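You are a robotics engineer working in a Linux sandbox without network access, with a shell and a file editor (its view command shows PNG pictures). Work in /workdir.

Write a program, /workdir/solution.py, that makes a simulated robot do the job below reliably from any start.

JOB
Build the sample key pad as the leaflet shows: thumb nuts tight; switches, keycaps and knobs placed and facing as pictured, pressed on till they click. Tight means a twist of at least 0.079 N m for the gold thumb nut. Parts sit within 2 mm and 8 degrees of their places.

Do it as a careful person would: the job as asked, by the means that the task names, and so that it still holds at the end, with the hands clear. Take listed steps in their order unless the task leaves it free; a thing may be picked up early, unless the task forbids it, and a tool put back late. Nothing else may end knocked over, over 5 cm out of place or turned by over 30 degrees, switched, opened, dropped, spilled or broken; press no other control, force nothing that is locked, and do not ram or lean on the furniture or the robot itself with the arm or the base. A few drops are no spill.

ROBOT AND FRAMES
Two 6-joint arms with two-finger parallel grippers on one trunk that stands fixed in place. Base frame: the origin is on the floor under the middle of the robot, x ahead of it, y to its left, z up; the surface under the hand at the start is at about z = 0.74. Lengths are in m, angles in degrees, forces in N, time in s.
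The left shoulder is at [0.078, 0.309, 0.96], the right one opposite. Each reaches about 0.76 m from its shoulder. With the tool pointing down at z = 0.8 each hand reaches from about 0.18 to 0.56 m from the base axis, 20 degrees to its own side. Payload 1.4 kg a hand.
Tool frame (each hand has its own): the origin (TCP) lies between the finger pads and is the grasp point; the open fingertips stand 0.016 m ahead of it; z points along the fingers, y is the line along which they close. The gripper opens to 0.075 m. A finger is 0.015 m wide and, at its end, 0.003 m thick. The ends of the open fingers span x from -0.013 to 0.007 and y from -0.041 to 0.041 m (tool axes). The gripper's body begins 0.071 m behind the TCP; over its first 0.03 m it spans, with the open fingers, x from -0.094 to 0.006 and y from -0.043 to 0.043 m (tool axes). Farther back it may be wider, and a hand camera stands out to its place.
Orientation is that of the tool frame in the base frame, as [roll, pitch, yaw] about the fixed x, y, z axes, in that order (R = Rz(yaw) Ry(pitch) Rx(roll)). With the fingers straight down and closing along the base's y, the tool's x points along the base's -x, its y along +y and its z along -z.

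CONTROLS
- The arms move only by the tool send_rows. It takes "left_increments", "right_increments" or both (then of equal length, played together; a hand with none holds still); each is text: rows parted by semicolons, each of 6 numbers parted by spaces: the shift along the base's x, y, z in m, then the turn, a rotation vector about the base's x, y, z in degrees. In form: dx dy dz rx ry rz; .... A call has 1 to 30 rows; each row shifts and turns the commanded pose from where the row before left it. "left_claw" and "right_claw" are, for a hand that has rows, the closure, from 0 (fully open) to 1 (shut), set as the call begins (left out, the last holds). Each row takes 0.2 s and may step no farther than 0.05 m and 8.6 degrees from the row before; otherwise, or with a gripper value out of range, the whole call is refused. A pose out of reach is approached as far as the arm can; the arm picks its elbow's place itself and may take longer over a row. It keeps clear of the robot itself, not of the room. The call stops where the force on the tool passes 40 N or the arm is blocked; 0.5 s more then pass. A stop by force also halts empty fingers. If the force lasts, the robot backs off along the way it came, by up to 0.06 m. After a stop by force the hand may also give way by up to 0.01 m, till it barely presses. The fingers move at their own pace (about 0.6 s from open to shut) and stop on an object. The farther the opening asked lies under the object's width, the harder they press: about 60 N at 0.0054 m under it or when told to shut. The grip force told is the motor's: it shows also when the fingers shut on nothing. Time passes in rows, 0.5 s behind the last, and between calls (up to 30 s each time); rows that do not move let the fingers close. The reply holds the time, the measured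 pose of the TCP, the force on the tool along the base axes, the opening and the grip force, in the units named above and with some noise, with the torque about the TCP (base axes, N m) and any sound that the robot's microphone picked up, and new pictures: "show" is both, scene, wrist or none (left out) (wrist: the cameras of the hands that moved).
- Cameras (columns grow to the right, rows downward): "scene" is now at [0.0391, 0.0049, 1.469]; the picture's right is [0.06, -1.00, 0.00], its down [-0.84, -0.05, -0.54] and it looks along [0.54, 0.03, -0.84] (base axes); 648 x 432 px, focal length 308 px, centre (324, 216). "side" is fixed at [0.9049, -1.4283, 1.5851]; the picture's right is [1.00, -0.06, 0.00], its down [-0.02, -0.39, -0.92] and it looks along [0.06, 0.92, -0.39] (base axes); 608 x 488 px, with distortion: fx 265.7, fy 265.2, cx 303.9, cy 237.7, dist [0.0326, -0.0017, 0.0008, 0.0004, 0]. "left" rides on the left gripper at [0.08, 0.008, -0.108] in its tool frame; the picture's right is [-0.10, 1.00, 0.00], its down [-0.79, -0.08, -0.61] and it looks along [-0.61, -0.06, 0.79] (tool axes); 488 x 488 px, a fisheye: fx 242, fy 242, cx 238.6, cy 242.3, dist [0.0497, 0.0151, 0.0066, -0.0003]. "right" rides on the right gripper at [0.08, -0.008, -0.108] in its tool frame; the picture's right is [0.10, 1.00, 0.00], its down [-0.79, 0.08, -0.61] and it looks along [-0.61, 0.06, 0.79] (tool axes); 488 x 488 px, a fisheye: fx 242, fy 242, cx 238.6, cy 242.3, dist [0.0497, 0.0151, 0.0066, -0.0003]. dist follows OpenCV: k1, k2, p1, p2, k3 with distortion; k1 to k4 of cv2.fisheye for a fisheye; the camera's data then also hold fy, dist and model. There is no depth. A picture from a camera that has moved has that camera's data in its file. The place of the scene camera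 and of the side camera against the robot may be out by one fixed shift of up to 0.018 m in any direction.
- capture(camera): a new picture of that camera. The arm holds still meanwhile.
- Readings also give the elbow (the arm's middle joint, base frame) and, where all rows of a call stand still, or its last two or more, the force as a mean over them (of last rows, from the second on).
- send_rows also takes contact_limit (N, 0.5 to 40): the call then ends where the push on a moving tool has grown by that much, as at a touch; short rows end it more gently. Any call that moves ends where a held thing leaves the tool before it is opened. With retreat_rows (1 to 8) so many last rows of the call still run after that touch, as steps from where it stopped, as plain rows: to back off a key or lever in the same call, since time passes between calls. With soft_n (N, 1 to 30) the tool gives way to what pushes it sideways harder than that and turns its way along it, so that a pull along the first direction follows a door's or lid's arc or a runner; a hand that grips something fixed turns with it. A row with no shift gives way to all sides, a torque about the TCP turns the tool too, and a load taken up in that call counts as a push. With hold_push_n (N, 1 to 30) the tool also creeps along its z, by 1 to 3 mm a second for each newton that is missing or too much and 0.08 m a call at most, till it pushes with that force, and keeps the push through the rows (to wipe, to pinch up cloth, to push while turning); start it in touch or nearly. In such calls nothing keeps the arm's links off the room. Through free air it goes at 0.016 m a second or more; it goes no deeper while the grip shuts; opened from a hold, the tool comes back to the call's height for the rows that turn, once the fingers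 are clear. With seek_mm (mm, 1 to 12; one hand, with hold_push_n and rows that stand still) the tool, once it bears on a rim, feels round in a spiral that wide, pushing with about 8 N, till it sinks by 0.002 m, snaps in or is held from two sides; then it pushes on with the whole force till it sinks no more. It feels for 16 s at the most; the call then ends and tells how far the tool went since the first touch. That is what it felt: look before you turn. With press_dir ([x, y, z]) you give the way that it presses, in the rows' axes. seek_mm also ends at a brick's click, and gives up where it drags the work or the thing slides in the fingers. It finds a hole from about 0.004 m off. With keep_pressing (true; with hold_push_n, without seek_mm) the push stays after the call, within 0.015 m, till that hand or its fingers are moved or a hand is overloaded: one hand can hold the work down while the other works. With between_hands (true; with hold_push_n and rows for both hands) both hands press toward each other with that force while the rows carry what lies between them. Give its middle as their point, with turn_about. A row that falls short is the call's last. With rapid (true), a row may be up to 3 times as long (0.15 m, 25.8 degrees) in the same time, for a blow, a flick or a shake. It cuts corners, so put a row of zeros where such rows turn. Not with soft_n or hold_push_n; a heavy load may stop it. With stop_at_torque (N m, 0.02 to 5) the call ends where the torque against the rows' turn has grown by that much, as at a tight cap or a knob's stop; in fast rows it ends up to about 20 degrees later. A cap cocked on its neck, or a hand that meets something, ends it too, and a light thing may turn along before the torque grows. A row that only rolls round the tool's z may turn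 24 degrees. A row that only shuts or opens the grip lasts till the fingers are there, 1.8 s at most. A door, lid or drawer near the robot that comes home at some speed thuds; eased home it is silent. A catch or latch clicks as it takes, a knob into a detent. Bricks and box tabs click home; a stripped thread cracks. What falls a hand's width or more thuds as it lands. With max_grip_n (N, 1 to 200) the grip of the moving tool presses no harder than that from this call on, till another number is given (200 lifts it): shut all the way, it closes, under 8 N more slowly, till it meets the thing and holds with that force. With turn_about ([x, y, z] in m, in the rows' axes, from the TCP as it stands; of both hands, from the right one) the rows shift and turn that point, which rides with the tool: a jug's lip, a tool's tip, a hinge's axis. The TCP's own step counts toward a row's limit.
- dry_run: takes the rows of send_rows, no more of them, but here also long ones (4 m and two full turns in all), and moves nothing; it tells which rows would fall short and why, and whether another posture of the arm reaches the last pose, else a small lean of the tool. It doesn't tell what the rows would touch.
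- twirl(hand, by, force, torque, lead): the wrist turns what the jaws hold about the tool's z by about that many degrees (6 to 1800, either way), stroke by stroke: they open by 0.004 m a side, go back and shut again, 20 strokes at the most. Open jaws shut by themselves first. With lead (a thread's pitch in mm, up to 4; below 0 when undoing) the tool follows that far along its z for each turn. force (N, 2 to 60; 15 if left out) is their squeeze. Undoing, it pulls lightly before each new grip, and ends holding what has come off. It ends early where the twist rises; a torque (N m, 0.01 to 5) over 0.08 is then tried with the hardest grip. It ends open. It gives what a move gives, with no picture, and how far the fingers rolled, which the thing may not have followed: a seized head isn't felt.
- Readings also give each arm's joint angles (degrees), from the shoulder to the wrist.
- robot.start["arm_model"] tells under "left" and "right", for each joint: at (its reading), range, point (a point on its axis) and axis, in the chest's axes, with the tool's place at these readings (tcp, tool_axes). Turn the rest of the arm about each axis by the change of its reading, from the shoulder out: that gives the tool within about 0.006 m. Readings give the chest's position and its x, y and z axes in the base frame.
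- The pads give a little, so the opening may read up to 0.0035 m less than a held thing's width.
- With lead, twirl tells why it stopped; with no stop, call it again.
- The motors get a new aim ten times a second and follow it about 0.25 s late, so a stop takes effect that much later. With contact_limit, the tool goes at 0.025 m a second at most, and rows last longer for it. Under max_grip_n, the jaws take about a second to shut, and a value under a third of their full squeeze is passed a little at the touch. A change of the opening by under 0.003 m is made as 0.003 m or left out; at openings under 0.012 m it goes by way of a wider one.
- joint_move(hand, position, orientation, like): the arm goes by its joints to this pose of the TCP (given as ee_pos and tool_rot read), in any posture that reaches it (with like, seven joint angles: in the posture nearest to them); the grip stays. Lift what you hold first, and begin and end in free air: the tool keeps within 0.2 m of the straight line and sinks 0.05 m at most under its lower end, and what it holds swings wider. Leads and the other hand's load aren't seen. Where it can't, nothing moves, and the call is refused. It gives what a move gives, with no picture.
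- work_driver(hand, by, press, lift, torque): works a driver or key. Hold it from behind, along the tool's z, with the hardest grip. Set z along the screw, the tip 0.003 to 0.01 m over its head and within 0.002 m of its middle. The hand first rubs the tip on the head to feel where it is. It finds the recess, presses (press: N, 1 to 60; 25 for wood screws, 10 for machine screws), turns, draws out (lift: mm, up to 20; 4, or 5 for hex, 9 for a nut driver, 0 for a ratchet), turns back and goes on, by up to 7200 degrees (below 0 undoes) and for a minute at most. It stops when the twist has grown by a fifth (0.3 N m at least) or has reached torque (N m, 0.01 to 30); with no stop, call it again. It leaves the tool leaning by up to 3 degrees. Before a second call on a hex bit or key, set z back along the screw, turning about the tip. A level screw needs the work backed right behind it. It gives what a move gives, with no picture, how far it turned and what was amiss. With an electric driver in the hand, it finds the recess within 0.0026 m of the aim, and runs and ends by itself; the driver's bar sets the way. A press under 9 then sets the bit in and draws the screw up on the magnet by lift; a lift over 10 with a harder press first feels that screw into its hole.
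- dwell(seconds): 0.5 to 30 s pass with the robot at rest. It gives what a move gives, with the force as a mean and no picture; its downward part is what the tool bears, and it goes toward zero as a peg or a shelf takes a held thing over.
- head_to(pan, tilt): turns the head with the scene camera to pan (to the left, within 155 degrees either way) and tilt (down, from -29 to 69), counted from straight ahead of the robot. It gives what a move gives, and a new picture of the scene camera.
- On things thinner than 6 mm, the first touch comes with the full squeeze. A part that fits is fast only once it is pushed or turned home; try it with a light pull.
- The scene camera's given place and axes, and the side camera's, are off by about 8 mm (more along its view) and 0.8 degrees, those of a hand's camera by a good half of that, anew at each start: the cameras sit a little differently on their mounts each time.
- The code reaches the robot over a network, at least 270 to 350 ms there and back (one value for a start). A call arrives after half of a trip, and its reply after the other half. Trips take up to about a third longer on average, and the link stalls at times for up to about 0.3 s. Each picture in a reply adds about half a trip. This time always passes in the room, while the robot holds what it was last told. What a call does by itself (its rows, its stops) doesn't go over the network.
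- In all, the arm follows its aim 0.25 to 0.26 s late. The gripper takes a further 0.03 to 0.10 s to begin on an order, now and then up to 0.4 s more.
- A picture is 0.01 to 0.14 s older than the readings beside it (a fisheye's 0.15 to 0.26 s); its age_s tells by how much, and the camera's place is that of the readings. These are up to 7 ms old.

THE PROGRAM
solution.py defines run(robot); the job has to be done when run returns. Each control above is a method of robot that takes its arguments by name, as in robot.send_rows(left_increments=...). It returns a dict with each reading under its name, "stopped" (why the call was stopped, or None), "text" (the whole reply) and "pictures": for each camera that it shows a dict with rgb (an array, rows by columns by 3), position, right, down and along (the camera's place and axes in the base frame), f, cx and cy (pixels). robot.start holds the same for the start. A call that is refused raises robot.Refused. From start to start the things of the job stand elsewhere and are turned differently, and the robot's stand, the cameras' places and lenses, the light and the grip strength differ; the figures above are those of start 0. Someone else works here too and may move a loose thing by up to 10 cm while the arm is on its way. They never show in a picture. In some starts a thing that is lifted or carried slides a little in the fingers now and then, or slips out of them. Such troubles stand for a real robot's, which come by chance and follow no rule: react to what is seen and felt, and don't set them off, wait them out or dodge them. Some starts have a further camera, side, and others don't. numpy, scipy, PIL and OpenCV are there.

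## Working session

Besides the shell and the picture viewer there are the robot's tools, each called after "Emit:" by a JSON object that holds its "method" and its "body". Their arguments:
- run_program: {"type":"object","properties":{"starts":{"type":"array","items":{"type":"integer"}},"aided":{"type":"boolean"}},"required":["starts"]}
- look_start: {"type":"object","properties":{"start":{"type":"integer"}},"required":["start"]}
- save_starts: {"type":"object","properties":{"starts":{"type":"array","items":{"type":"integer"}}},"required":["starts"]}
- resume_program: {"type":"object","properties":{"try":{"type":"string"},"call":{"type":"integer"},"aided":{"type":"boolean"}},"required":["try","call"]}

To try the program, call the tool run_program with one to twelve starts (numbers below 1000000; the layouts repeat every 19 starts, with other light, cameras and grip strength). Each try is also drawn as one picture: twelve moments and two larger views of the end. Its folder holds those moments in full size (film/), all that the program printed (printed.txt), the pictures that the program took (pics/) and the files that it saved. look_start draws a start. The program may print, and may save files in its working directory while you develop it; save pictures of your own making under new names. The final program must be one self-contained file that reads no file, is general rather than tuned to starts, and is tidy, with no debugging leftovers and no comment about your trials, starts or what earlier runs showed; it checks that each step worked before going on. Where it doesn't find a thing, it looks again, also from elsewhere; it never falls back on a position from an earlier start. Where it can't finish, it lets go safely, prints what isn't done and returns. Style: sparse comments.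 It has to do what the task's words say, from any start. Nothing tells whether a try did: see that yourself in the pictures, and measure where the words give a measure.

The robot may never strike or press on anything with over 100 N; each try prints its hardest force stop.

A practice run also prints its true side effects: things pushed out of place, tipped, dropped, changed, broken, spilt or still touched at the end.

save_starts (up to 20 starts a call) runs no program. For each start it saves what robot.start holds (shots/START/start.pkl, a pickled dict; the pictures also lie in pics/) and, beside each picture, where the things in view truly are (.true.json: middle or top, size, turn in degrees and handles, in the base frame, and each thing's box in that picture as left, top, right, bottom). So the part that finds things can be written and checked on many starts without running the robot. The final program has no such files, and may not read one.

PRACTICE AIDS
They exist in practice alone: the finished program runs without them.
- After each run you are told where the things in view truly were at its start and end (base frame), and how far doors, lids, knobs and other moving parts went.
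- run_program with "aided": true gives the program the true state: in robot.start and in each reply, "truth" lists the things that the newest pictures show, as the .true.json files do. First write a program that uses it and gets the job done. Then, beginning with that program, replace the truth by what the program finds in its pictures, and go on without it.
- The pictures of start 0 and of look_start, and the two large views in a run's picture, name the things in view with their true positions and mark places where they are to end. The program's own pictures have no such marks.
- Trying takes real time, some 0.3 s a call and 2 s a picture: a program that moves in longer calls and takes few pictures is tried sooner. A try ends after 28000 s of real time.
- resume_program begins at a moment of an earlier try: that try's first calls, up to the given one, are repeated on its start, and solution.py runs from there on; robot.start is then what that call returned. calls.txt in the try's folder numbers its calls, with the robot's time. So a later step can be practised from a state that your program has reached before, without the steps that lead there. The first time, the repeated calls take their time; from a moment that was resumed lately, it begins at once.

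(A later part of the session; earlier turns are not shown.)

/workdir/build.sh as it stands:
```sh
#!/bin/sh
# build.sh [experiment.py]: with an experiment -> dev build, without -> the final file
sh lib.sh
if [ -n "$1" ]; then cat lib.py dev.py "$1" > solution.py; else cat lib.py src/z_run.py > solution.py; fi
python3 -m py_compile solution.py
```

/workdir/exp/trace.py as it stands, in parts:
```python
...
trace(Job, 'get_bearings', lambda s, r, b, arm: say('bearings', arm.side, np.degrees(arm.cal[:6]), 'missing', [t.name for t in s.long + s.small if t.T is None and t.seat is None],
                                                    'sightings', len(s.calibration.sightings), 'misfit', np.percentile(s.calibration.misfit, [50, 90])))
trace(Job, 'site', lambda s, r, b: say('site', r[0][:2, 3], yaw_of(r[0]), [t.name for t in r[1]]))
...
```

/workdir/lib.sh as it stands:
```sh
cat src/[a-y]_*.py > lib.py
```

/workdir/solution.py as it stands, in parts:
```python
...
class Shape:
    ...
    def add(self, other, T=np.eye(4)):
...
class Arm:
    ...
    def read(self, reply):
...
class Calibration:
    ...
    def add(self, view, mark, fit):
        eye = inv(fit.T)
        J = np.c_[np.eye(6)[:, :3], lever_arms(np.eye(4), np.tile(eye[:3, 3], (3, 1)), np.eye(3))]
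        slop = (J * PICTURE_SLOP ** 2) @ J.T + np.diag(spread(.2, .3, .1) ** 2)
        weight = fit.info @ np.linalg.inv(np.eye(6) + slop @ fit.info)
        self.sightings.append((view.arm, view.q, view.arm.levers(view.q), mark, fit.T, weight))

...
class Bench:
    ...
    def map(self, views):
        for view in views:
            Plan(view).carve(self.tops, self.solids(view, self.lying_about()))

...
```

```bash
cd /workdir; cat src/b_shapes.py; cat dev.py | cut -c1-200
```

```text
# ---------------------------------------------------------------- shapes (drawn in mm)

def square(a, b=None, x=0, y=0):
    b = a if b is None else b
    return np.array([[-a, -b], [a, -b], [a, b], [-a, b]]) / 2 + [x, y]


def circle(d, x=0, y=0, n=24):
    t = np.arange(n) * 2 * np.pi / n
    return d / 2 * np.c_[np.cos(t), np.sin(t)] + [x, y]


def rounded(a, b, r):
    arc = circle(2 * r, n=12)
    return np.vstack([arc[np.arange(k, k + 4) % 12] + c
                      for k, c in zip((6, 9, 0, 3), square(a - 2 * r, b - 2 * r))])


class Shape:
    """Points along the edges of a thing, and the convex solids that hide what lies behind it."""

    def __init__(self, step=2):
        self.step, self.solids = step * MM, []
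        self.points, self.along, self.face1, self.face2 = (np.zeros((0, 3)) for _ in range(4))
        self.smooth = np.zeros(0, bool)

    def edge(self, a, b, face1, face2, smooth=False):
        n = max(1, round(np.linalg.norm(b - a) / self.step))
        self.points = np.vstack([self.points, a + np.outer((np.arange(n) + .5) / n, b - a)])
        self.along = np.vstack([self.along, np.tile(unit(b - a), (n, 1))])
        self.face1 = np.vstack([self.face1, np.tile(face1, (n, 1))])
        self.face2 = np.vstack([self.face2, np.tile(face2, (n, 1))])
        self.smooth = np.r_[self.smooth, np.full(n, smooth)]

    def loft(self, *rings, smooth=False, edges=True, solid=True, soft=()):
        """A convex body through (height, outline) rings; soft rings show only in silhouette."""
        V = [np.c_[ring, np.full(len(ring), z)] * MM for z, ring in rings]
        n = len(V[0])
        sides = [unit(np.cross(np.roll(a, -1, 0) - a, b - a)) for a, b in zip(V, V[1:])]
        faces = [np.tile(-UP, (n, 1))] + sides + [np.tile(UP, (n, 1))]
        for k, v in enumerate(V if edges else []):
            for i in range(n):
                self.edge(v[i], v[(i + 1) % n], faces[k][i], faces[k + 1][i], k in soft)
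                if k:
                    self.edge(V[k - 1][i], v[i], sides[k - 1][i - 1], sides[k - 1][i], smooth)
        if solid:
            normals, corners = np.vstack(sides + [UP, -UP]), np.vstack(V)
            self.solids.append((normals, (corners @ normals.T).max(0), corners))
        return self

    def prism(self, z0, z1, outline, **kw):
        return self.loft((z0, outline), (z1, outline), **kw)

    def mark(self, z, outline, face=UP):
        v = np.c_[outline, np.full(len(outline), z)] * MM
        for i in range(len(v)):
            self.edge(v[i - 1], v[i], face, face)
        return self

    def add(self, other, T=np.eye(4)):
        R = T[:3, :3]
        self.points = np.vstack([self.points, carry(T, other.points)])
        for name in ('along', 'face1', 'face2'):
            setattr(self, name, np.vstack([getattr(self, name), getattr(other, name) @ R.T]))
        self.smooth = np.r_[self.smooth, other.smooth]
        self.solids += moved(other.solids, T)
        return self

    def corners(self):
        return np.vstack([s[2] for s in self.solids])


def moved(solids, T):
    R = T[:3, :3]
    return [(A @ R.T, b + A @ R.T @ T[:3, 3], carry(T, V)) for A, b, V in solids]


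def hidden(solids, X, grow=0.):
    """Which points X the solids hide from the origin."""
    out, rays = np.zeros(len(X), bool), unit(X)
    for A, b, V in solids:
        axis = unit(V.mean(0))
        cone = np.arccos((unit(V) @ axis).min()) + .05
        i = np.flatnonzero(~out & (rays @ axis > np.cos(cone)))
        slope = X[i] @ A.T
        t = (b + grow) / np.where(np.abs(slope) < 1e-12, 1e-12, slope)
        out[i] = np.where(slope < 0, t, 0).max(1).clip(0) < np.where(slope >= 0, t, 1).min(1).clip(None, 1)
    return out


def depths(solids, X, grow):
    """How far along each ray X each solid is met, if at all."""
    out = []
    for A, b, _ in solids:
        slope = X @ A.T + 1e-12
        t = (b + grow) / slope
        enter, leave = np.where(slope < 0, t, 0).max(1), np.where(slope > 0, t, 9).min(1)
        out.append(np.where(enter < leave, enter, np.inf))
    return np.array(out)


STUDS, SHAFTS = (-85, 85), (28, 56)
KEYS = tuple(-58 + 19.05 * k for k in range(4))
DECK, RAILS, STUD_TOP = 12, 16, 30
BOARD_THICK, PLATE_THICK, SHAFT_TOP = 1.6, 5, 19.6
PLATE_TOP = RAILS + BOARD_THICK + PLATE_THICK


def base_shape():
    s = Shape().prism(2, DECK, rounded(189.4, 49.8, 5), smooth=True)
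    for x in STUDS:
        s.prism(DECK, RAILS, square(140, 5, 0, np.sign(x) * 14))
        s.prism(DECK, RAILS, circle(9.5, x, n=6))
        s.prism(RAILS, STUD_TOP - .5, circle(4, x, n=12), smooth=True)
    return s.mark(DECK, square(60, 6.2, -50, -21.9))


def board_shape():
    s = Shape().prism(0, BOARD_THICK, square(186, 44), soft=(0,))
    for x in STUDS:
        s.mark(BOARD_THICK, circle(4.7, x, n=8)).mark(BOARD_THICK, circle(9.4, x, n=16))
    for x in KEYS:
        s.mark(BOARD_THICK, circle(3.5, x, n=8)).mark(BOARD_THICK, circle(8.2, x, n=16))
    for x in SHAFTS:
        s.prism(BOARD_THICK, 7.6, square(12, x=x))
        s.prism(7.6, SHAFT_TOP - .5, circle(5.9, x, n=12), smooth=True)
    return s


def plate_shape():
    s = Shape().prism(0, PLATE_THICK, square(188, 46), solid=False)
    holes = sorted([(x, 4.6) for x in STUDS] + [(x, 14.3) for x in KEYS] + [(x, 14.7) for x in SHAFTS])
    for x, size in holes:
        s.mark(PLATE_THICK, square(size, x=x) if size > 5 else circle(size, x, n=8))
    for x in KEYS:
        s.mark(PLATE_THICK, square(14, 7, x, -16.5))
    ends = [-94] + [x + side * size / 2 for x, size in holes for side in (-1, 1)] + [94]
    bars = [square(b - a, 16, (a + b) / 2) for a, b in zip(ends[::2], ends[1::2])]
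    bars += [square(188, 15.8, 0, side * 15.1) for side in (-1, 1)]
    bars += [square(6, 6, x, side * 5.3) for x in STUDS for side in (-1, 1)]
    for bar in bars:
        s.prism(0, PLATE_THICK, bar, edges=False)
    return s


def switch_shape():
    s = Shape(1).prism(0, 4, square(13.7))
    s.loft((4, square(15.4)), (8.7, square(15.4)), (10.8, square(13.6)), soft=(1,))
    return s.prism(10.8, 14.7, square(4, 1.3)).prism(10.8, 14.7, square(1.3, 4))


def cap_shape():
    return Shape(1).loft((0, square(17.9)), (7, square(17.9)), (10.3, square(14.5)), soft=(1,))


def nut_shape():
    return Shape(1).prism(0, 13.6, circle(13.5, n=32), smooth=True)


def knob_shape():
    return Shape(1).loft((0, circle(18, n=40)), (15.2, circle(17.9, n=40)), (16, circle(16.2, n=40)),
                         smooth=True, soft=(1,))


def hand_shape(width, edges=False):
    """The fingers at this opening, and the gripper's body, in the tool frame."""
    s = Shape(1)
    for side in (-1, 1):
        def ring(z, far, near, thick):
            return z, square(near - far, thick, (near + far) / 2, side * (width / MM + thick) / 2)
        knee, root = ring(-10.8, -25.6, 6.5, 7.6), ring(-30, -32.7, 7.1, 14.8)
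        s.loft(knee, ring(16, -5.3, 6.5, 2.7), edges=edges, smooth=True, soft=(0, 1))
        s.loft(root, knee, edges=False).loft(ring(-66, -80, 10, 34), root, edges=False)
    return s.prism(-200, -55, square(108, 150, -42), edges=False)


SHAPES = dict(base=base_shape(), board=board_shape(), plate=plate_shape(), switch=switch_shape(),
              cap=cap_shape(), nut=nut_shape(), knob=knob_shape())


# ================================================================ DEV ONLY
import pickle, resource, os, time, traceback
np.set_printoptions(precision=2, suppress=True, linewidth=170)


class Rec:
    def __init__(self, robot):
        self.robot, self.start, self.Refused, self.n, self.log, self.truth = robot, robot.start, robot.Refused, 0, [], robot.start.get('truth')
        self.t = 0

    def __getattr__(self, name):
        if name.startswith('__'):

        def call(**kw):
            self.n += 1
            r = getattr(self.robot, name)(**kw)
            self.t = r.get('time_s', self.t)
            if r.get('truth'):
                self.truth = r['truth']
            self.log.append((self.n, name, kw, {k: v for k, v in r.items() if k != 'pictures'}))
            extra = [l for l in r.get('text', '').split('\n') if l and not l.startswith(('stops so far', 'left_', 'right_', 'time_s', 'chest', 'head pan', 'left joints', 'right joints'))]
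            if extra and name != 'capture':
                say('   >>', name, ' | '.join(extra)[:300])
            return r
        return call


REC = None
VIEWS = []


def say(*a):
    with open('dev.txt', 'a') as f:
        print('[%d %.0fs]' % (REC.n, REC.t), *a, file=f)


_snap = Arm.snap


def snap(self):
    v = _snap(self)
    v.n, v.fits = REC.n, []
    VIEWS.append(dict(n=REC.n, side=self.side, q=v.q, width=self.width, grip=self.grip.copy(), cal=self.cal.copy(), fits=v.fits))
    return v


Arm.snap = snap
_locate = View.locate


def locate(self, shape, T, sigma, blockers, *a, **k):
    f = _locate(self, shape, T, sigma, blockers, *a, **k)
    name = next((n for n, s in SHAPES.items() if s is shape), 'pad' if len(shape.solids) > 9 else None)
    if name and hasattr(self, 'fits'):
        self.fits.append((name, T, f.T, f.quality, f.count))
    return f


View.locate = locate


_send = Arm.send
SENT = []


def send(self, commands, *a, **k):
    text = _send(self, commands, *a, **k)
    r = self.reply
    SENT.append((REC.n, self.side, self.command.copy(), self.q.copy(), np.r_[r[self.side + '_ft_force'], r[self.side + '_ft_torque']]))
    return text


Arm.send = send


class Pk(pickle.Pickler):
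    def persistent_id(self, o):
        if o is REC:
            return 'robot'
        for n, s in SHAPES.items():
            if o is s:
                return 'shape:' + n
        if isinstance(o, type) and globals().get(o.__name__) is o:
            return 'class:' + o.__name__


class Un(pickle.Unpickler):
    def persistent_load(self, k):
        return REC if k == 'robot' else SHAPES[k[6:]] if k.startswith('shape:') else globals()[k[6:]]


def checkpoint(job, name):
    with open('ck_%s.pkl' % name, 'wb') as f:
        Pk(f).dump((REC.n, job))
    say('checkpoint', name)


def restore(path):
    REC.n, job = Un(open(path, 'rb')).load()
    job.__dict__.setdefault('home', job.base.T)
    for k, v in dict(flaws=[], buttons={}, snapped=0, misjudged=0).items():
        job.__dict__.setdefault(k, v)
    job.misjudged = 0
    for a in job.arms:
        a.__dict__.setdefault('clicks', 0)
    for t in job.long + job.small:
        for k, v in Thing(t.kind, t.colour).__dict__.items():
            if k not in t.__dict__ or k == 'spec':
                setattr(t, k, v)
    return job


def dev_run(robot, main):
    global REC
    REC = Rec(robot)
    t0 = time.time()
    try:
        main(REC)
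    except BaseException:
        say(traceback.format_exc())
        print(traceback.format_exc()[-600:])
    finally:
        print('calls', REC.n, 'pictures', len(VIEWS), 'sim', REC.t, 'MB', resource.getrusage(resource.RUSAGE_SELF).ru_maxrss // 1024, 'cpu', round(time.process_time()), 'real', round(time.time() - t0)
        start = {k: v for k, v in robot.start.items()}
        pickle.dump((start, REC.log, VIEWS), open('log.pkl', 'wb'))
        pickle.dump(SENT, open('sent.pkl', 'wb'))
```

```bash
cd /workdir; sed -i "s/, 'misfit', np.percentile(s.calibration.misfit, \[50, 90\])))/))/" exp/trace.py; sh build.sh; python3 - <<'E'
import ast,re,collections
src=open('solution.py').read(); t=ast.parse(src)
defs=set()
for n in ast.walk(t):
    if isinstance(n,(ast.FunctionDef,ast.ClassDef)): defs.add(n.name)
    if isinstance(n,ast.Attribute) and isinstance(n.ctx,ast.Store): defs.add(n.attr)
    if isinstance(n,ast.Name) and isinstance(n.ctx,ast.Store): defs.add(n.id)
    if isinstance(n,ast.arg): defs.add(n.arg)
loads=collections.Counter()
for n in ast.walk(t):
    if isinstance(n,ast.Attribute) and isinstance(n.ctx,ast.Load): loads[n.attr]+=1
    if isinstance(n,ast.Name) and isinstance(n.ctx,ast.Load): loads[n.id]+=1
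print('unused',sorted(d for d in defs if not loads[d]))
for f in ast.walk(t):
    if isinstance(f,ast.FunctionDef):
        st={n.id for n in ast.walk(f) if isinstance(n,ast.Name) and isinstance(n.ctx,ast.Store)}|{a.arg for a in f.args.args}
        ld={n.id for n in ast.walk(f) if isinstance(n,ast.Name) and isinstance(n.ctx,ast.Load)}
        u=st-ld-{'_','self'}
        if u: print(f.name,u)
print(len(src.splitlines()),max(map(len,src.splitlines())),[i+1 for i,l in enumerate(src.splitlines()) if len(l)>120])
print(re.findall(r'truth|open\(|pickle|debug|start \d',src))
E
cp -r src src_055
```

```text
unused ['_', 'run']
rights {'arm'}
2041 124 [1117, 1185, 1223, 1381, 1404, 1456, 1842, 1848, 1892, 2021]
[]
```

Emit:
{"method": "run_program", "body": {"starts": [190,191,192,193,194,195,196,197,198,199,200,201]}}

```text
start 190: the program ran to its end; ended at 1310 s after 605 calls; force stops 0; side effects: none; picture: runs/055_start190/film.png
truly, at the start (base frame, m): key pad base middle [0.454, 0.014, 0.755], turned -9.0 degrees; key pad board middle [0.417, 0.297, 0.752], turned -115.0 degrees; switch plate middle [0.582, 0.289, 0.758], turned -89.0 degrees; gold thumb nut middle [0.418, -0.159, 0.747], turned 106.0 degrees; plain silver knob middle [0.54, -0.168, 0.748], turned -33.0 degrees; gold thumb nut middle [0.605, -0.203, 0.747], turned -24.0 degrees; plain silver knob middle [0.396, -0.222, 0.748], turned -45.0 degrees; red key switch middle [0.69, -0.264, 0.748], turned -80.0 degrees; brown key switch middle [0.584, -0.06, 0.748], turned 172.0 degrees; blue key switch middle [0.351, -0.207, 0.748], turned 69.0 degrees; yellow key switch middle [0.682, -0.153, 0.748], turned 113.0 degrees; white back keycap middle [0.667, 0.056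, 0.745], turned 68.0 degrees; green play keycap middle [0.518, 0.192, 0.745], turned -55.0 degrees; orange pause keycap middle [0.607, 0.101, 0.745], turned -157.0 degrees; grey skip keycap middle [0.485, -0.274, 0.745], turned 59.0 degrees; corroded grey battery middle [0.61, -0.46, 0.766], turned -90.0 degrees
truly, at the end (base frame, m): key pad base middle [0.301, -0.004, 0.755], turned -90.0 degrees; key pad board middle [0.3, -0.003, 0.766], turned -90.0 degrees; switch plate middle [0.3, -0.003, 0.76], turned -90.0 degrees; gold thumb nut middle [0.301, 0.081, 0.77], turned -116.0 degrees; plain silver knob middle [0.3, -0.059, 0.773], turned 136.0 degrees; gold thumb nut middle [0.301, -0.089, 0.77], turned 104.0 degrees; plain silver knob middle [0.3, -0.031, 0.773], turned 42.0 degrees; blue key switch middle [0.3, 0.017, 0.766], turned 89.0 degrees; yellow key switch middle [0.3, -0.002, 0.766], turned 179.0 degrees; white back keycap middle [0.301, 0.055, 0.775], turned -91.0 degrees; green play keycap middle [0.3, 0.036, 0.775], turned -91.0 degrees; orange pause keycap middle [0.3, 0.017, 0.775], turned 89.0 degrees; grey skip keycap middle [0.3, -0.002, 0.775], turned -91.0 degrees; battery cover middle [0.495, -0.665, 0.82], turned -90.0 degrees; red thumb nut middle [0.495, -0.722, 0.842], turned -90.0 degrees; corroded grey battery middle [0.61, -0.46, 0.766], turned -90.0 degrees
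Trouble: the right arm was stopped on its way

start 191: the program ran to its end; ended at 1037 s after 462 calls; force stops 0; side effects: none; picture: runs/055_start191/film.png
truly, at the start (base frame, m): key pad base middle [0.376, 0.066, 0.755], turned -3.0 degrees; key pad board middle [0.398, 0.402, 0.753], turned 88.0 degrees; switch plate middle [0.488, 0.346, 0.746], turned -92.0 degrees; gold thumb nut middle [0.504, 0.207, 0.747], turned 48.0 degrees; plain silver knob middle [0.533, -0.024, 0.748], turned -116.0 degrees; gold thumb nut middle [0.559, -0.092, 0.747], turned 26.0 degrees; plain silver knob middle [0.339, -0.196, 0.748], turned 109.0 degrees; red key switch middle [0.585, -0.186, 0.748], turned -145.0 degrees; brown key switch middle [0.573, 0.1, 0.748], turned -84.0 degrees; blue key switch middle [0.533, 0.132, 0.748], turned 81.0 degrees; yellow key switch middle [0.444, 0.183, 0.748], turned 158.0 degrees; white back keycap middle [0.268, -0.198, 0.745], turned 121.0 degrees; green play keycap middle [0.405, 0.253, 0.745], turned 6.0 degrees; orange pause keycap middle [0.382, 0.195, 0.745], turned 136.0 degrees; grey skip keycap middle [0.36, -0.009, 0.745], turned -54.0 degrees
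truly, at the end (base frame, m): key pad base middle [0.322, 0.0, 0.755], turned -91.0 degrees; key pad board middle [0.322, 0.001, 0.766], turned -91.0 degrees; switch plate middle [0.322, 0.001, 0.76], turned -91.0 degrees; gold thumb nut middle [0.324, 0.085, 0.77], turned 84.0 degrees; plain silver knob middle [0.321, -0.055, 0.773], turned 61.0 degrees; gold thumb nut middle [0.32, -0.085, 0.77], turned -119.0 degrees; plain silver knob middle [0.321, -0.027, 0.773], turned -160.0 degrees; yellow key switch middle [0.322, 0.002, 0.766], turned 89.0 degrees; white back keycap middle [0.323, 0.059, 0.775], turned -91.0 degrees; green play keycap middle [0.323, 0.04, 0.775], turned -92.0 degrees; orange pause keycap middle [0.322, 0.021, 0.775], turned 89.0 degrees; grey skip keycap middle [0.322, 0.002, 0.775], turned -90.0 degrees; battery cover middle [0.445, -0.615, 0.82], turned -90.0 degrees; red thumb nut middle [0.445, -0.672, 0.842], turned -90.0 degrees; small backup supply middle [0.445, -0.645, 0.791], turned -90.0 degrees; corroded grey battery middle [0.56, -0.41, 0.766], turned -90.0 degrees

start 192: the program ran to its end; ended at 1313 s after 610 calls; force stops 0; side effects: none; picture: runs/055_start192/film.png
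truly, at the start (base frame, m): key pad base middle [0.49, 0.041, 0.755], turned -95.0 degrees; key pad board middle [0.358, 0.063, 0.755], turned 120.0 degrees; switch plate middle [0.533, 0.252, 0.758], turned -93.0 degrees; gold thumb nut middle [0.465, 0.166, 0.747], turned 81.0 degrees; plain silver knob middle [0.233, -0.081, 0.748], turned 71.0 degrees; gold thumb nut middle [0.551, 0.016, 0.747], turned 142.0 degrees; plain silver knob middle [0.582, -0.036, 0.748], turned 60.0 degrees; red key switch middle [0.56, -0.141, 0.748], turned 76.0 degrees; brown key switch middle [0.283, -0.228, 0.748], turned 21.0 degrees; blue key switch middle [0.254, -0.137, 0.748], turned 173.0 degrees; yellow key switch middle [0.569, -0.241, 0.748], turned -118.0 degrees; white back keycap middle [0.378, 0.091, 0.745], turned 129.0 degrees; green play keycap middle [0.325, -0.115, 0.745], turned -11.0 degrees; orange pause keycap middle [0.575, 0.085, 0.745], turned -74.0 degrees; grey skip keycap middle [0.411, 0.034, 0.745], turned 71.0 degrees
truly, at the end (base frame, m): key pad base middle [0.323, 0.012, 0.755], turned -88.0 degrees; key pad board middle [0.323, 0.011, 0.766], turned -88.0 degrees; switch plate middle [0.323, 0.012, 0.76], turned -88.0 degrees; gold thumb nut middle [0.32, 0.097, 0.77], turned -141.0 degrees; plain silver knob middle [0.324, -0.017, 0.773], turned -14.0 degrees; gold thumb nut middle [0.327, -0.073, 0.77], turned 154.0 degrees; plain silver knob middle [0.325, -0.044, 0.773], turned 147.0 degrees; brown key switch middle [0.322, 0.051, 0.766], turned 2.0 degrees; yellow key switch middle [0.323, 0.013, 0.766], turned 2.0 degrees; white back keycap middle [0.321, 0.07, 0.775], turned -88.0 degrees; green play keycap middle [0.322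, 0.051, 0.775], turned -88.0 degrees; orange pause keycap middle [0.322, 0.032, 0.775], turned 92.0 degrees; grey skip keycap middle [0.323, 0.013, 0.775], turned -88.0 degrees; corroded grey battery middle [0.56, -0.51, 0.766], turned -90.0 degrees; battery cover middle [0.445, -0.715, 0.82], turned -90.0 degrees; red thumb nut middle [0.445, -0.772, 0.842], turned -90.0 degrees

start 193: the program ran to its end; ended at 1353 s after 624 calls; force stops 0; side effects: none; picture: runs/055_start193/film.png
truly, at the start (base frame, m): key pad base middle [0.475, 0.132, 0.755], turned -82.0 degrees; key pad board middle [0.347, 0.288, 0.75], turned -68.0 degrees; switch plate middle [0.515, 0.35, 0.758], turned -92.0 degrees; gold thumb nut middle [0.397, 0.109, 0.747], turned -91.0 degrees; plain silver knob middle [0.571, -0.11, 0.748], turned 73.0 degrees; gold thumb nut middle [0.572, -0.048, 0.747], turned 154.0 degrees; red key switch middle [0.26, -0.146, 0.748], turned -67.0 degrees; brown key switch middle [0.301, -0.062, 0.748], turned -121.0 degrees; blue key switch middle [0.603, 0.044, 0.748], turned -10.0 degrees; yellow key switch middle [0.395, -0.219, 0.748], turned -109.0 degrees; white back keycap middle [0.331, 0.152, 0.745], turned 46.0 degrees; green play keycap middle [0.285, 0.0, 0.745], turned -143.0 degrees; orange pause keycap middle [0.543, 0.004, 0.745], turned 100.0 degrees; grey skip keycap middle [0.305, 0.097, 0.745], turned -178.0 degrees; corroded grey battery middle [0.56, -0.41, 0.766], turned -90.0 degrees
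truly, at the end (base frame, m): key pad base middle [0.348, -0.007, 0.755], turned -96.0 degrees; key pad board middle [0.348, -0.006, 0.766], turned -96.0 degrees; switch plate middle [0.348, -0.006, 0.76], turned -96.0 degrees; gold thumb nut middle [0.357, 0.078, 0.77], turned -47.0 degrees; plain silver knob middle [0.345, -0.034, 0.773], turned 17.0 degrees; gold thumb nut middle [0.339, -0.091, 0.77], turned 176.0 degrees; plain silver knob middle [0.341, -0.062, 0.773], turned 97.0 degrees; yellow key switch middle [0.348, -0.005, 0.766], turned -96.0 degrees; white back keycap middle [0.354, 0.052, 0.775], turned -97.0 degrees; green play keycap middle [0.352, 0.033, 0.775], turned -97.0 degrees; orange pause keycap middle [0.35, 0.014, 0.775], turned -96.0 degrees; grey skip keycap middle [0.348, -0.005, 0.775], turned -97.0 degrees; battery cover middle [0.445, -0.615, 0.82], turned -90.0 degrees; red thumb nut middle [0.445, -0.672, 0.842], turned -90.0 degrees; small backup supply middle [0.445, -0.645, 0.791], turned -90.0 degrees; corroded grey battery middle [0.56, -0.41, 0.766], turned -90.0 degrees

start 194: the program ran to its end; ended at 1213 s after 562 calls; force stops 0; side effects: none; picture: runs/055_start194/film.png
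truly, at the start (base frame, m): key pad base middle [0.48, 0.135, 0.755], turned -90.0 degrees; key pad board middle [0.394, 0.345, 0.753], turned 26.0 degrees; switch plate middle [0.53, 0.36, 0.758], turned -90.0 degrees; gold thumb nut middle [0.601, -0.184, 0.747], turned 32.0 degrees; plain silver knob middle [0.6, 0.168, 0.748], turned -76.0 degrees; gold thumb nut middle [0.34, 0.165, 0.747], turned -59.0 degrees; plain silver knob middle [0.488, -0.144, 0.748], turned 105.0 degrees; red key switch middle [0.508, -0.014, 0.748], turned -140.0 degrees; brown key switch middle [0.394, 0.168, 0.748], turned -75.0 degrees; blue key switch middle [0.406, -0.008, 0.752], turned -12.0 degrees; yellow key switch middle [0.534, 0.23, 0.748], turned -142.0 degrees; white back keycap middle [0.34, 0.117, 0.745], turned 156.0 degrees; green play keycap middle [0.363, 0.043, 0.745], turned -159.0 degrees; orange pause keycap middle [0.616, -0.048, 0.745], turned -33.0 degrees; grey skip keycap middle [0.625, -0.147, 0.745], turned 170.0 degrees; corroded grey battery middle [0.56, -0.41, 0.766], turned -90.0 degrees
truly, at the end (base frame, m): key pad base middle [0.319, -0.013, 0.755], turned -91.0 degrees; key pad board middle [0.318, -0.012, 0.766], turned -91.0 degrees; switch plate middle [0.319, -0.012, 0.76], turned -91.0 degrees; gold thumb nut middle [0.316, -0.098, 0.77], turned 151.0 degrees; plain silver knob middle [0.317, -0.068, 0.773], turned 90.0 degrees; gold thumb nut middle [0.321, 0.072, 0.77], turned -37.0 degrees; plain silver knob middle [0.317, -0.04, 0.773], turned 134.0 degrees; yellow key switch middle [0.319, -0.011, 0.766], turned 89.0 degrees; white back keycap middle [0.32, 0.046, 0.775], turned -92.0 degrees; green play keycap middle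 [0.32, 0.027, 0.775], turned -91.0 degrees; orange pause keycap middle [0.319, 0.008, 0.775], turned 89.0 degrees; grey skip keycap middle [0.319, -0.011, 0.775], turned -91.0 degrees; battery cover middle [0.445, -0.615, 0.82], turned -90.0 degrees; red thumb nut middle [0.445, -0.672, 0.842], turned -90.0 degrees; small backup supply middle [0.445, -0.645, 0.791], turned -90.0 degrees; corroded grey battery middle [0.56, -0.41, 0.766], turned -90.0 degrees

start 195: the program ran to its end; ended at 1252 s after 570 calls; force stops 1, the hardest at 40 N; side effects: none; picture: runs/055_start195/film.png
truly, at the start (base frame, m): key pad base middle [0.549, -0.017, 0.755], turned -175.0 degrees; key pad board middle [0.347, -0.017, 0.75], turned -46.0 degrees; switch plate middle [0.493, 0.251, 0.758], turned -72.0 degrees; gold thumb nut middle [0.49, -0.09, 0.747], turned -151.0 degrees; plain silver knob middle [0.559, -0.346, 0.748], turned -26.0 degrees; gold thumb nut middle [0.541, -0.139, 0.747], turned 42.0 degrees; plain silver knob middle [0.614, -0.135, 0.748], turned -61.0 degrees; brown key switch middle [0.486, -0.277, 0.748], turned -167.0 degrees; blue key switch middle [0.518, 0.043, 0.748], turned 142.0 degrees; yellow key switch middle [0.598, -0.254, 0.748], turned 108.0 degrees; white back keycap middle [0.475, -0.329, 0.745], turned 124.0 degrees; green play keycap middle [0.291, -0.061, 0.745], turned 151.0 degrees; orange pause keycap middle [0.52, -0.217, 0.745], turned -102.0 degrees; grey skip keycap middle [0.561, -0.177, 0.745], turned 135.0 degrees; battery cover middle [0.445, -0.715, 0.82], turned -90.0 degrees; corroded grey battery middle [0.56, -0.51, 0.766], turned -90.0 degrees
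truly, at the end (base frame, m): key pad base middle [0.339, -0.005, 0.755], turned 90.0 degrees; key pad board middle [0.339, -0.005, 0.766], turned 89.0 degrees; switch plate middle [0.339, -0.006, 0.76], turned 90.0 degrees; gold thumb nut middle [0.339, -0.09, 0.77], turned -125.0 degrees; plain silver knob middle [0.34, 0.051, 0.773], turned -18.0 degrees; gold thumb nut middle [0.339, 0.08, 0.77], turned -112.0 degrees; plain silver knob middle [0.339, 0.023, 0.773], turned 35.0 degrees; red key switch middle [0.339, -0.064, 0.766], turned 0.0 degrees; brown key switch middle [0.339, -0.044, 0.766], turned -91.0 degrees; blue key switch middle [0.339, -0.025, 0.766], turned 179.0 degrees; yellow key switch middle [0.339, -0.006, 0.766], turned 91.0 degrees; white back keycap middle [0.339, -0.064, 0.775], turned 89.0 degrees; green play keycap middle [0.339, -0.044, 0.775], turned 89.0 degrees; orange pause keycap middle [0.339, -0.025, 0.775], turned -90.0 degrees; grey skip keycap middle [0.339, -0.006, 0.775], turned 91.0 degrees; corroded grey battery middle [0.56, -0.51, 0.766], turned -90.0 degrees
Trouble: the right arm was stopped on its way

start 196: the program ran to its end; ended at 1116 s after 496 calls; force stops 0; side effects: none; picture: runs/055_start196/film.png
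truly, at the start (base frame, m): key pad base middle [0.341, 0.096, 0.755], turned -76.0 degrees; key pad board middle [0.365, 0.278, 0.753], turned -179.0 degrees; switch plate middle [0.518, 0.269, 0.758], turned -89.0 degrees; gold thumb nut middle [0.446, 0.113, 0.747], turned -104.0 degrees; plain silver knob middle [0.502, -0.121, 0.748], turned 87.0 degrees; gold thumb nut middle [0.6, 0.014, 0.747], turned -134.0 degrees; plain silver knob middle [0.342, -0.146, 0.748], turned -100.0 degrees; red key switch middle [0.534, -0.164, 0.748], turned -14.0 degrees; brown key switch middle [0.533, 0.126, 0.748], turned -152.0 degrees; blue key switch middle [0.506, -0.026, 0.748], turned -50.0 degrees; yellow key switch middle [0.389, -0.026, 0.748], turned 92.0 degrees; white back keycap middle [0.562, 0.014, 0.745], turned -8.0 degrees; green play keycap middle [0.443, -0.056, 0.745], turned 171.0 degrees; orange pause keycap middle [0.56, -0.324, 0.745], turned -114.0 degrees; grey skip keycap middle [0.429, 0.072, 0.745], turned -54.0 degrees
truly, at the end (base frame, m): key pad base middle [0.316, 0.001, 0.755], turned -91.0 degrees; key pad board middle [0.316, 0.0, 0.766], turned -91.0 degrees; switch plate middle [0.316, 0.001, 0.76], turned -90.0 degrees; gold thumb nut middle [0.317, 0.085, 0.77], turned -88.0 degrees; plain silver knob middle [0.315, -0.056, 0.773], turned -174.0 degrees; gold thumb nut middle [0.315, -0.084, 0.77], turned -109.0 degrees; plain silver knob middle [0.315, -0.028, 0.773], turned -1.0 degrees; red key switch middle [0.317, 0.059, 0.766], turned 0.0 degrees; brown key switch middle [0.317, 0.04, 0.766], turned 89.0 degrees; blue key switch middle [0.317, 0.021, 0.766], turned -90.0 degrees; yellow key switch middle [0.316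, 0.002, 0.766], turned 90.0 degrees; white back keycap middle [0.317, 0.059, 0.775], turned -91.0 degrees; green play keycap middle [0.317, 0.04, 0.775], turned -90.0 degrees; orange pause keycap middle [0.317, 0.021, 0.775], turned -90.0 degrees; grey skip keycap middle [0.316, 0.002, 0.775], turned -90.0 degrees; corroded grey battery middle [0.56, -0.51, 0.766], turned -90.0 degrees

start 197: the program ran to its end; ended at 1354 s after 635 calls; force stops 0; side effects: none; picture: runs/055_start197/film.png
truly, at the start (base frame, m): key pad base middle [0.524, 0.117, 0.755], turned -2.0 degrees; key pad board middle [0.339, 0.186, 0.75], turned 95.0 degrees; switch plate middle [0.524, 0.264, 0.758], turned -93.0 degrees; gold thumb nut middle [0.649, -0.028, 0.747], turned 103.0 degrees; plain silver knob middle [0.444, -0.034, 0.748], turned 36.0 degrees; gold thumb nut middle [0.581, -0.228, 0.747], turned -99.0 degrees; plain silver knob middle [0.532, -0.161, 0.748], turned 17.0 degrees; red key switch middle [0.275, 0.034, 0.748], turned -54.0 degrees; brown key switch middle [0.619, 0.057, 0.748], turned -172.0 degrees; blue key switch middle [0.657, -0.253, 0.748], turned 60.0 degrees; yellow key switch middle [0.701, -0.274, 0.748], turned -60.0 degrees; white back keycap middle [0.402, 0.007, 0.745], turned 97.0 degrees; green play keycap middle [0.371, -0.135, 0.745], turned 79.0 degrees; orange pause keycap middle [0.564, 0.014, 0.745], turned 9.0 degrees; grey skip keycap middle [0.546, -0.257, 0.745], turned -66.0 degrees; battery cover middle [0.445, -0.715, 0.82], turned -90.0 degrees
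truly, at the end (base frame, m): key pad base middle [0.324, -0.02, 0.755], turned -90.0 degrees; key pad board middle [0.324, -0.021, 0.766], turned -90.0 degrees; switch plate middle [0.324, -0.02, 0.76], turned -90.0 degrees; gold thumb nut middle [0.324, 0.065, 0.77], turned 161.0 degrees; plain silver knob middle [0.324, -0.049, 0.773], turned -98.0 degrees; gold thumb nut middle [0.324, -0.105, 0.77], turned -117.0 degrees; plain silver knob middle [0.323, -0.077, 0.773], turned -12.0 degrees; red key switch middle [0.325, 0.038, 0.766], turned -1.0 degrees; brown key switch middle [0.324, 0.019, 0.766], turned 89.0 degrees; blue key switch middle [0.324, 0.0, 0.766], turned 89.0 degrees; yellow key switch middle [0.324, -0.019, 0.766], turned 0.0 degrees; white back keycap middle [0.325, 0.038, 0.775], turned -90.0 degrees; green play keycap middle [0.324, 0.019, 0.775], turned -91.0 degrees; orange pause keycap middle [0.324, 0.0, 0.775], turned -91.0 degrees; grey skip keycap middle [0.324, -0.019, 0.775], turned -90.0 degrees; battery cover middle [0.445, -0.715, 0.82], turned -90.0 degrees
Trouble: the right arm cannot reach there

start 198: the program ran to its end; ended at 1271 s after 583 calls; force stops 0; side effects: none; picture: runs/055_start198/film.png
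truly, at the start (base frame, m): key pad base middle [0.435, 0.22, 0.755], turned 152.0 degrees; key pad board middle [0.413, 0.471, 0.76], turned 90.0 degrees; switch plate middle [0.522, 0.455, 0.758], turned -106.0 degrees; gold thumb nut middle [0.314, 0.15, 0.747], turned -112.0 degrees; plain silver knob middle [0.591, 0.312, 0.748], turned 174.0 degrees; gold thumb nut middle [0.344, -0.067, 0.747], turned 173.0 degrees; plain silver knob middle [0.622, 0.093, 0.748], turned 5.0 degrees; red key switch middle [0.543, 0.12, 0.748], turned -37.0 degrees; brown key switch middle [0.428, 0.328, 0.748], turned 112.0 degrees; blue key switch middle [0.561, -0.135, 0.748], turned -147.0 degrees; yellow key switch middle [0.384, -0.055, 0.747], turned -89.0 degrees; white back keycap middle [0.475, -0.104, 0.745], turned -24.0 degrees; green play keycap middle [0.359, 0.055, 0.745], turned 114.0 degrees; orange pause keycap middle [0.484, 0.066, 0.745], turned -14.0 degrees; grey skip keycap middle [0.578, 0.253, 0.745], turned -161.0 degrees; corroded grey battery middle [0.56, -0.31, 0.766], turned -90.0 degrees
truly, at the end (base frame, m): key pad base middle [0.33, 0.0, 0.755], turned 89.0 degrees; key pad board middle [0.33, 0.0, 0.766], turned 89.0 degrees; switch plate middle [0.331, -0.001, 0.76], turned 89.0 degrees; gold thumb nut middle [0.332, 0.085, 0.77], turned -53.0 degrees; plain silver knob middle [0.332, 0.056, 0.773], turned -12.0 degrees; gold thumb nut middle [0.329, -0.085, 0.77], turned -175.0 degrees; plain silver knob middle [0.331, 0.028, 0.773], turned -75.0 degrees; red key switch middle [0.33, -0.059, 0.766], turned 179.0 degrees; blue key switch middle [0.331, -0.02, 0.766], turned 179.0 degrees; yellow key switch middle [0.331, -0.001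, 0.766], turned 179.0 degrees; white back keycap middle [0.33, -0.059, 0.775], turned 89.0 degrees; green play keycap middle [0.33, -0.04, 0.775], turned 88.0 degrees; orange pause keycap middle [0.331, -0.02, 0.775], turned -92.0 degrees; grey skip keycap middle [0.331, -0.001, 0.775], turned 89.0 degrees; battery cover middle [0.445, -0.515, 0.82], turned -90.0 degrees; red thumb nut middle [0.445, -0.572, 0.842], turned -90.0 degrees

start 199: the program ran to its end; ended at 1193 s after 530 calls; force stops 0; side effects: none; picture: runs/055_start199/film.png
truly, at the start (base frame, m): key pad base middle [0.53, 0.085, 0.755], turned -90.0 degrees; key pad board middle [0.372, 0.176, 0.75], turned -179.0 degrees; switch plate middle [0.568, 0.312, 0.758], turned -88.0 degrees; gold thumb nut middle [0.447, 0.075, 0.747], turned 5.0 degrees; plain silver knob middle [0.428, 0.129, 0.748], turned 152.0 degrees; gold thumb nut middle [0.391, -0.043, 0.747], turned 144.0 degrees; plain silver knob middle [0.559, -0.075, 0.748], turned 78.0 degrees; red key switch middle [0.453, 0.034, 0.748], turned 174.0 degrees; brown key switch middle [0.386, 0.019, 0.748], turned -71.0 degrees; blue key switch middle [0.601, -0.045, 0.748], turned -117.0 degrees; yellow key switch middle [0.42, -0.083, 0.748], turned -109.0 degrees; white back keycap middle [0.603, -0.266, 0.745], turned -99.0 degrees; green play keycap middle [0.541, -0.169, 0.745], turned 146.0 degrees; orange pause keycap middle [0.593, 0.005, 0.745], turned -105.0 degrees; grey skip keycap middle [0.347, 0.095, 0.745], turned -108.0 degrees
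truly, at the end (base frame, m): key pad base middle [0.339, -0.046, 0.755], turned -87.0 degrees; key pad board middle [0.338, -0.047, 0.766], turned -87.0 degrees; switch plate middle [0.339, -0.045, 0.76], turned -87.0 degrees; gold thumb nut middle [0.344, -0.131, 0.77], turned 175.0 degrees; plain silver knob middle [0.341, -0.103, 0.773], turned 76.0 degrees; gold thumb nut middle [0.334, 0.039, 0.77], turned -180.0 degrees; plain silver knob middle [0.34, -0.075, 0.773], turned -101.0 degrees; red key switch middle [0.335, 0.013, 0.766], turned -177.0 degrees; brown key switch middle [0.336, -0.006, 0.766], turned -177.0 degrees; blue key switch middle [0.337, -0.025, 0.766], turned -86.0 degrees; yellow key switch middle [0.339, -0.045, 0.766], turned -86.0 degrees; white back keycap middle [0.335, 0.013, 0.775], turned -87.0 degrees; green play keycap middle [0.336, -0.006, 0.775], turned -88.0 degrees; orange pause keycap middle [0.337, -0.025, 0.775], turned 93.0 degrees; grey skip keycap middle [0.339, -0.045, 0.775], turned -88.0 degrees; battery cover middle [0.495, -0.665, 0.82], turned -90.0 degrees

start 200: the program ran to its end; ended at 1204 s after 551 calls; force stops 0; side effects: none; picture: runs/055_start200/film.png
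truly, at the start (base frame, m): key pad base middle [0.562, 0.149, 0.755], turned 52.0 degrees; key pad board middle [0.389, 0.433, 0.753], turned 103.0 degrees; switch plate middle [0.501, 0.375, 0.754], turned -97.0 degrees; gold thumb nut middle [0.312, 0.065, 0.747], turned 51.0 degrees; plain silver knob middle [0.429, 0.125, 0.748], turned 80.0 degrees; gold thumb nut middle [0.443, 0.219, 0.747], turned 11.0 degrees; plain silver knob middle [0.501, -0.102, 0.748], turned 78.0 degrees; red key switch middle [0.625, -0.008, 0.748], turned -154.0 degrees; brown key switch middle [0.496, -0.171, 0.748], turned -72.0 degrees; blue key switch middle [0.59, -0.008, 0.748], turned -82.0 degrees; yellow key switch middle [0.429, 0.17, 0.748], turned 53.0 degrees; white back keycap middle [0.56, 0.028, 0.745], turned -98.0 degrees; green play keycap middle [0.308, -0.062, 0.745], turned -168.0 degrees; orange pause keycap middle [0.449, -0.217, 0.745], turned -64.0 degrees; grey skip keycap middle [0.517, -0.018, 0.745], turned 70.0 degrees; corroded grey battery middle [0.56, -0.41, 0.766], turned -90.0 degrees
truly, at the end (base frame, m): key pad base middle [0.358, -0.005, 0.755], turned 89.0 degrees; key pad board middle [0.358, -0.005, 0.766], turned 89.0 degrees; switch plate middle [0.358, -0.006, 0.76], turned 89.0 degrees; gold thumb nut middle [0.356, -0.09, 0.77], turned 65.0 degrees; plain silver knob middle [0.359, 0.023, 0.773], turned -12.0 degrees; gold thumb nut middle [0.36, 0.08, 0.77], turned 48.0 degrees; plain silver knob middle [0.359, 0.051, 0.773], turned -138.0 degrees; red key switch middle [0.357, -0.064, 0.766], turned 178.0 degrees; brown key switch middle [0.357, -0.045, 0.766], turned -2.0 degrees; blue key switch middle [0.358, -0.026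, 0.766], turned -92.0 degrees; yellow key switch middle [0.358, -0.007, 0.766], turned -92.0 degrees; white back keycap middle [0.357, -0.064, 0.775], turned 89.0 degrees; green play keycap middle [0.357, -0.045, 0.775], turned 87.0 degrees; orange pause keycap middle [0.358, -0.026, 0.775], turned 89.0 degrees; grey skip keycap middle [0.358, -0.007, 0.775], turned 90.0 degrees; battery cover middle [0.445, -0.615, 0.82], turned -90.0 degrees

start 201: the program ran to its end; ended at 1224 s after 538 calls; force stops 0; side effects: none; picture: runs/055_start201/film.png
truly, at the start (base frame, m): key pad base middle [0.306, 0.174, 0.755], turned -176.0 degrees; key pad board middle [0.396, 0.355, 0.76], turned -112.0 degrees; switch plate middle [0.537, 0.369, 0.758], turned -91.0 degrees; gold thumb nut middle [0.302, -0.089, 0.747], turned 66.0 degrees; plain silver knob middle [0.513, -0.019, 0.748], turned -9.0 degrees; gold thumb nut middle [0.295, -0.135, 0.747], turned -83.0 degrees; plain silver knob middle [0.345, -0.211, 0.748], turned 91.0 degrees; red key switch middle [0.6, 0.066, 0.748], turned -107.0 degrees; brown key switch middle [0.358, -0.049, 0.748], turned 164.0 degrees; blue key switch middle [0.602, 0.182, 0.748], turned 6.0 degrees; yellow key switch middle [0.46, 0.168, 0.748], turned -172.0 degrees; white back keycap middle [0.548, -0.191, 0.745], turned 156.0 degrees; orange pause keycap middle [0.567, -0.1, 0.745], turned 5.0 degrees; grey skip keycap middle [0.418, 0.083, 0.745], turned -176.0 degrees; leaflet middle [0.75, 0.21, 0.873], turned -96.0 degrees
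truly, at the end (base frame, m): key pad base middle [0.338, 0.011, 0.755], turned 93.0 degrees; key pad board middle [0.338, 0.011, 0.766], turned 93.0 degrees; switch plate middle [0.339, 0.01, 0.76], turned 93.0 degrees; gold thumb nut middle [0.343, -0.074, 0.77], turned -152.0 degrees; plain silver knob middle [0.336, 0.039, 0.773], turned -61.0 degrees; gold thumb nut middle [0.333, 0.096, 0.77], turned -83.0 degrees; plain silver knob middle [0.335, 0.067, 0.773], turned -174.0 degrees; red key switch middle [0.342, -0.048, 0.766], turned 94.0 degrees; blue key switch middle [0.34, -0.01, 0.766], turned -86.0 degrees; yellow key switch middle [0.339, 0.009, 0.766], turned 93.0 degrees; white back keycap middle [0.342, -0.048, 0.775], turned 93.0 degrees; green play keycap middle [0.341, -0.029, 0.775], turned 94.0 degrees; orange pause keycap middle [0.34, -0.01, 0.775], turned 94.0 degrees; grey skip keycap middle [0.339, 0.009, 0.775], turned 94.0 degrees; battery cover middle [0.445, -0.615, 0.82], turned -90.0 degrees; red thumb nut middle [0.445, -0.672, 0.842], turned -90.0 degrees
Trouble: the left arm cannot reach there
```

```bash
cd /workdir; cp solution.py final_055.py; export OMP_NUM_THREADS=1; python3 - <<'E'
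import cv2,numpy as np,os,glob
ims=[]
for s in range(190,202):
    d=f'runs/055_start{s}/pics'
    fs=sorted(f for f in os.listdir(d) if f.endswith('.png'))
    im=cv2.imread(f'{d}/{fs[-1]}')[::-1,::-1]
    im=cv2.resize(im[170:400,60:428],None,fx=1.15,fy=1.15,interpolation=cv2.INTER_CUBIC).copy(); cv2.putText(im,f'{s} {fs[-1]}',(4,16),0,.5,(0,0,255),2); ims.append(im)
cv2.imwrite('v/a.png',np.vstack([np.hstack(ims[k:k+4]) for k in (0,4,8)]))
E
for s in 190 195; do grep -n "joint_move" runs/055_start$s/calls.txt | head; done; head -3 runs/055_start190/calls.txt; ls runs/055_start190
```

```text
279:279 649.5 s joint_move
229:229 522.2 s joint_move
331:331 757.8 s joint_move
1 2.8 s send_rows
2 5.3 s send_rows
3 5.7 s capture
calls.txt
film
film.png
pics
printed.txt
solution.py
```

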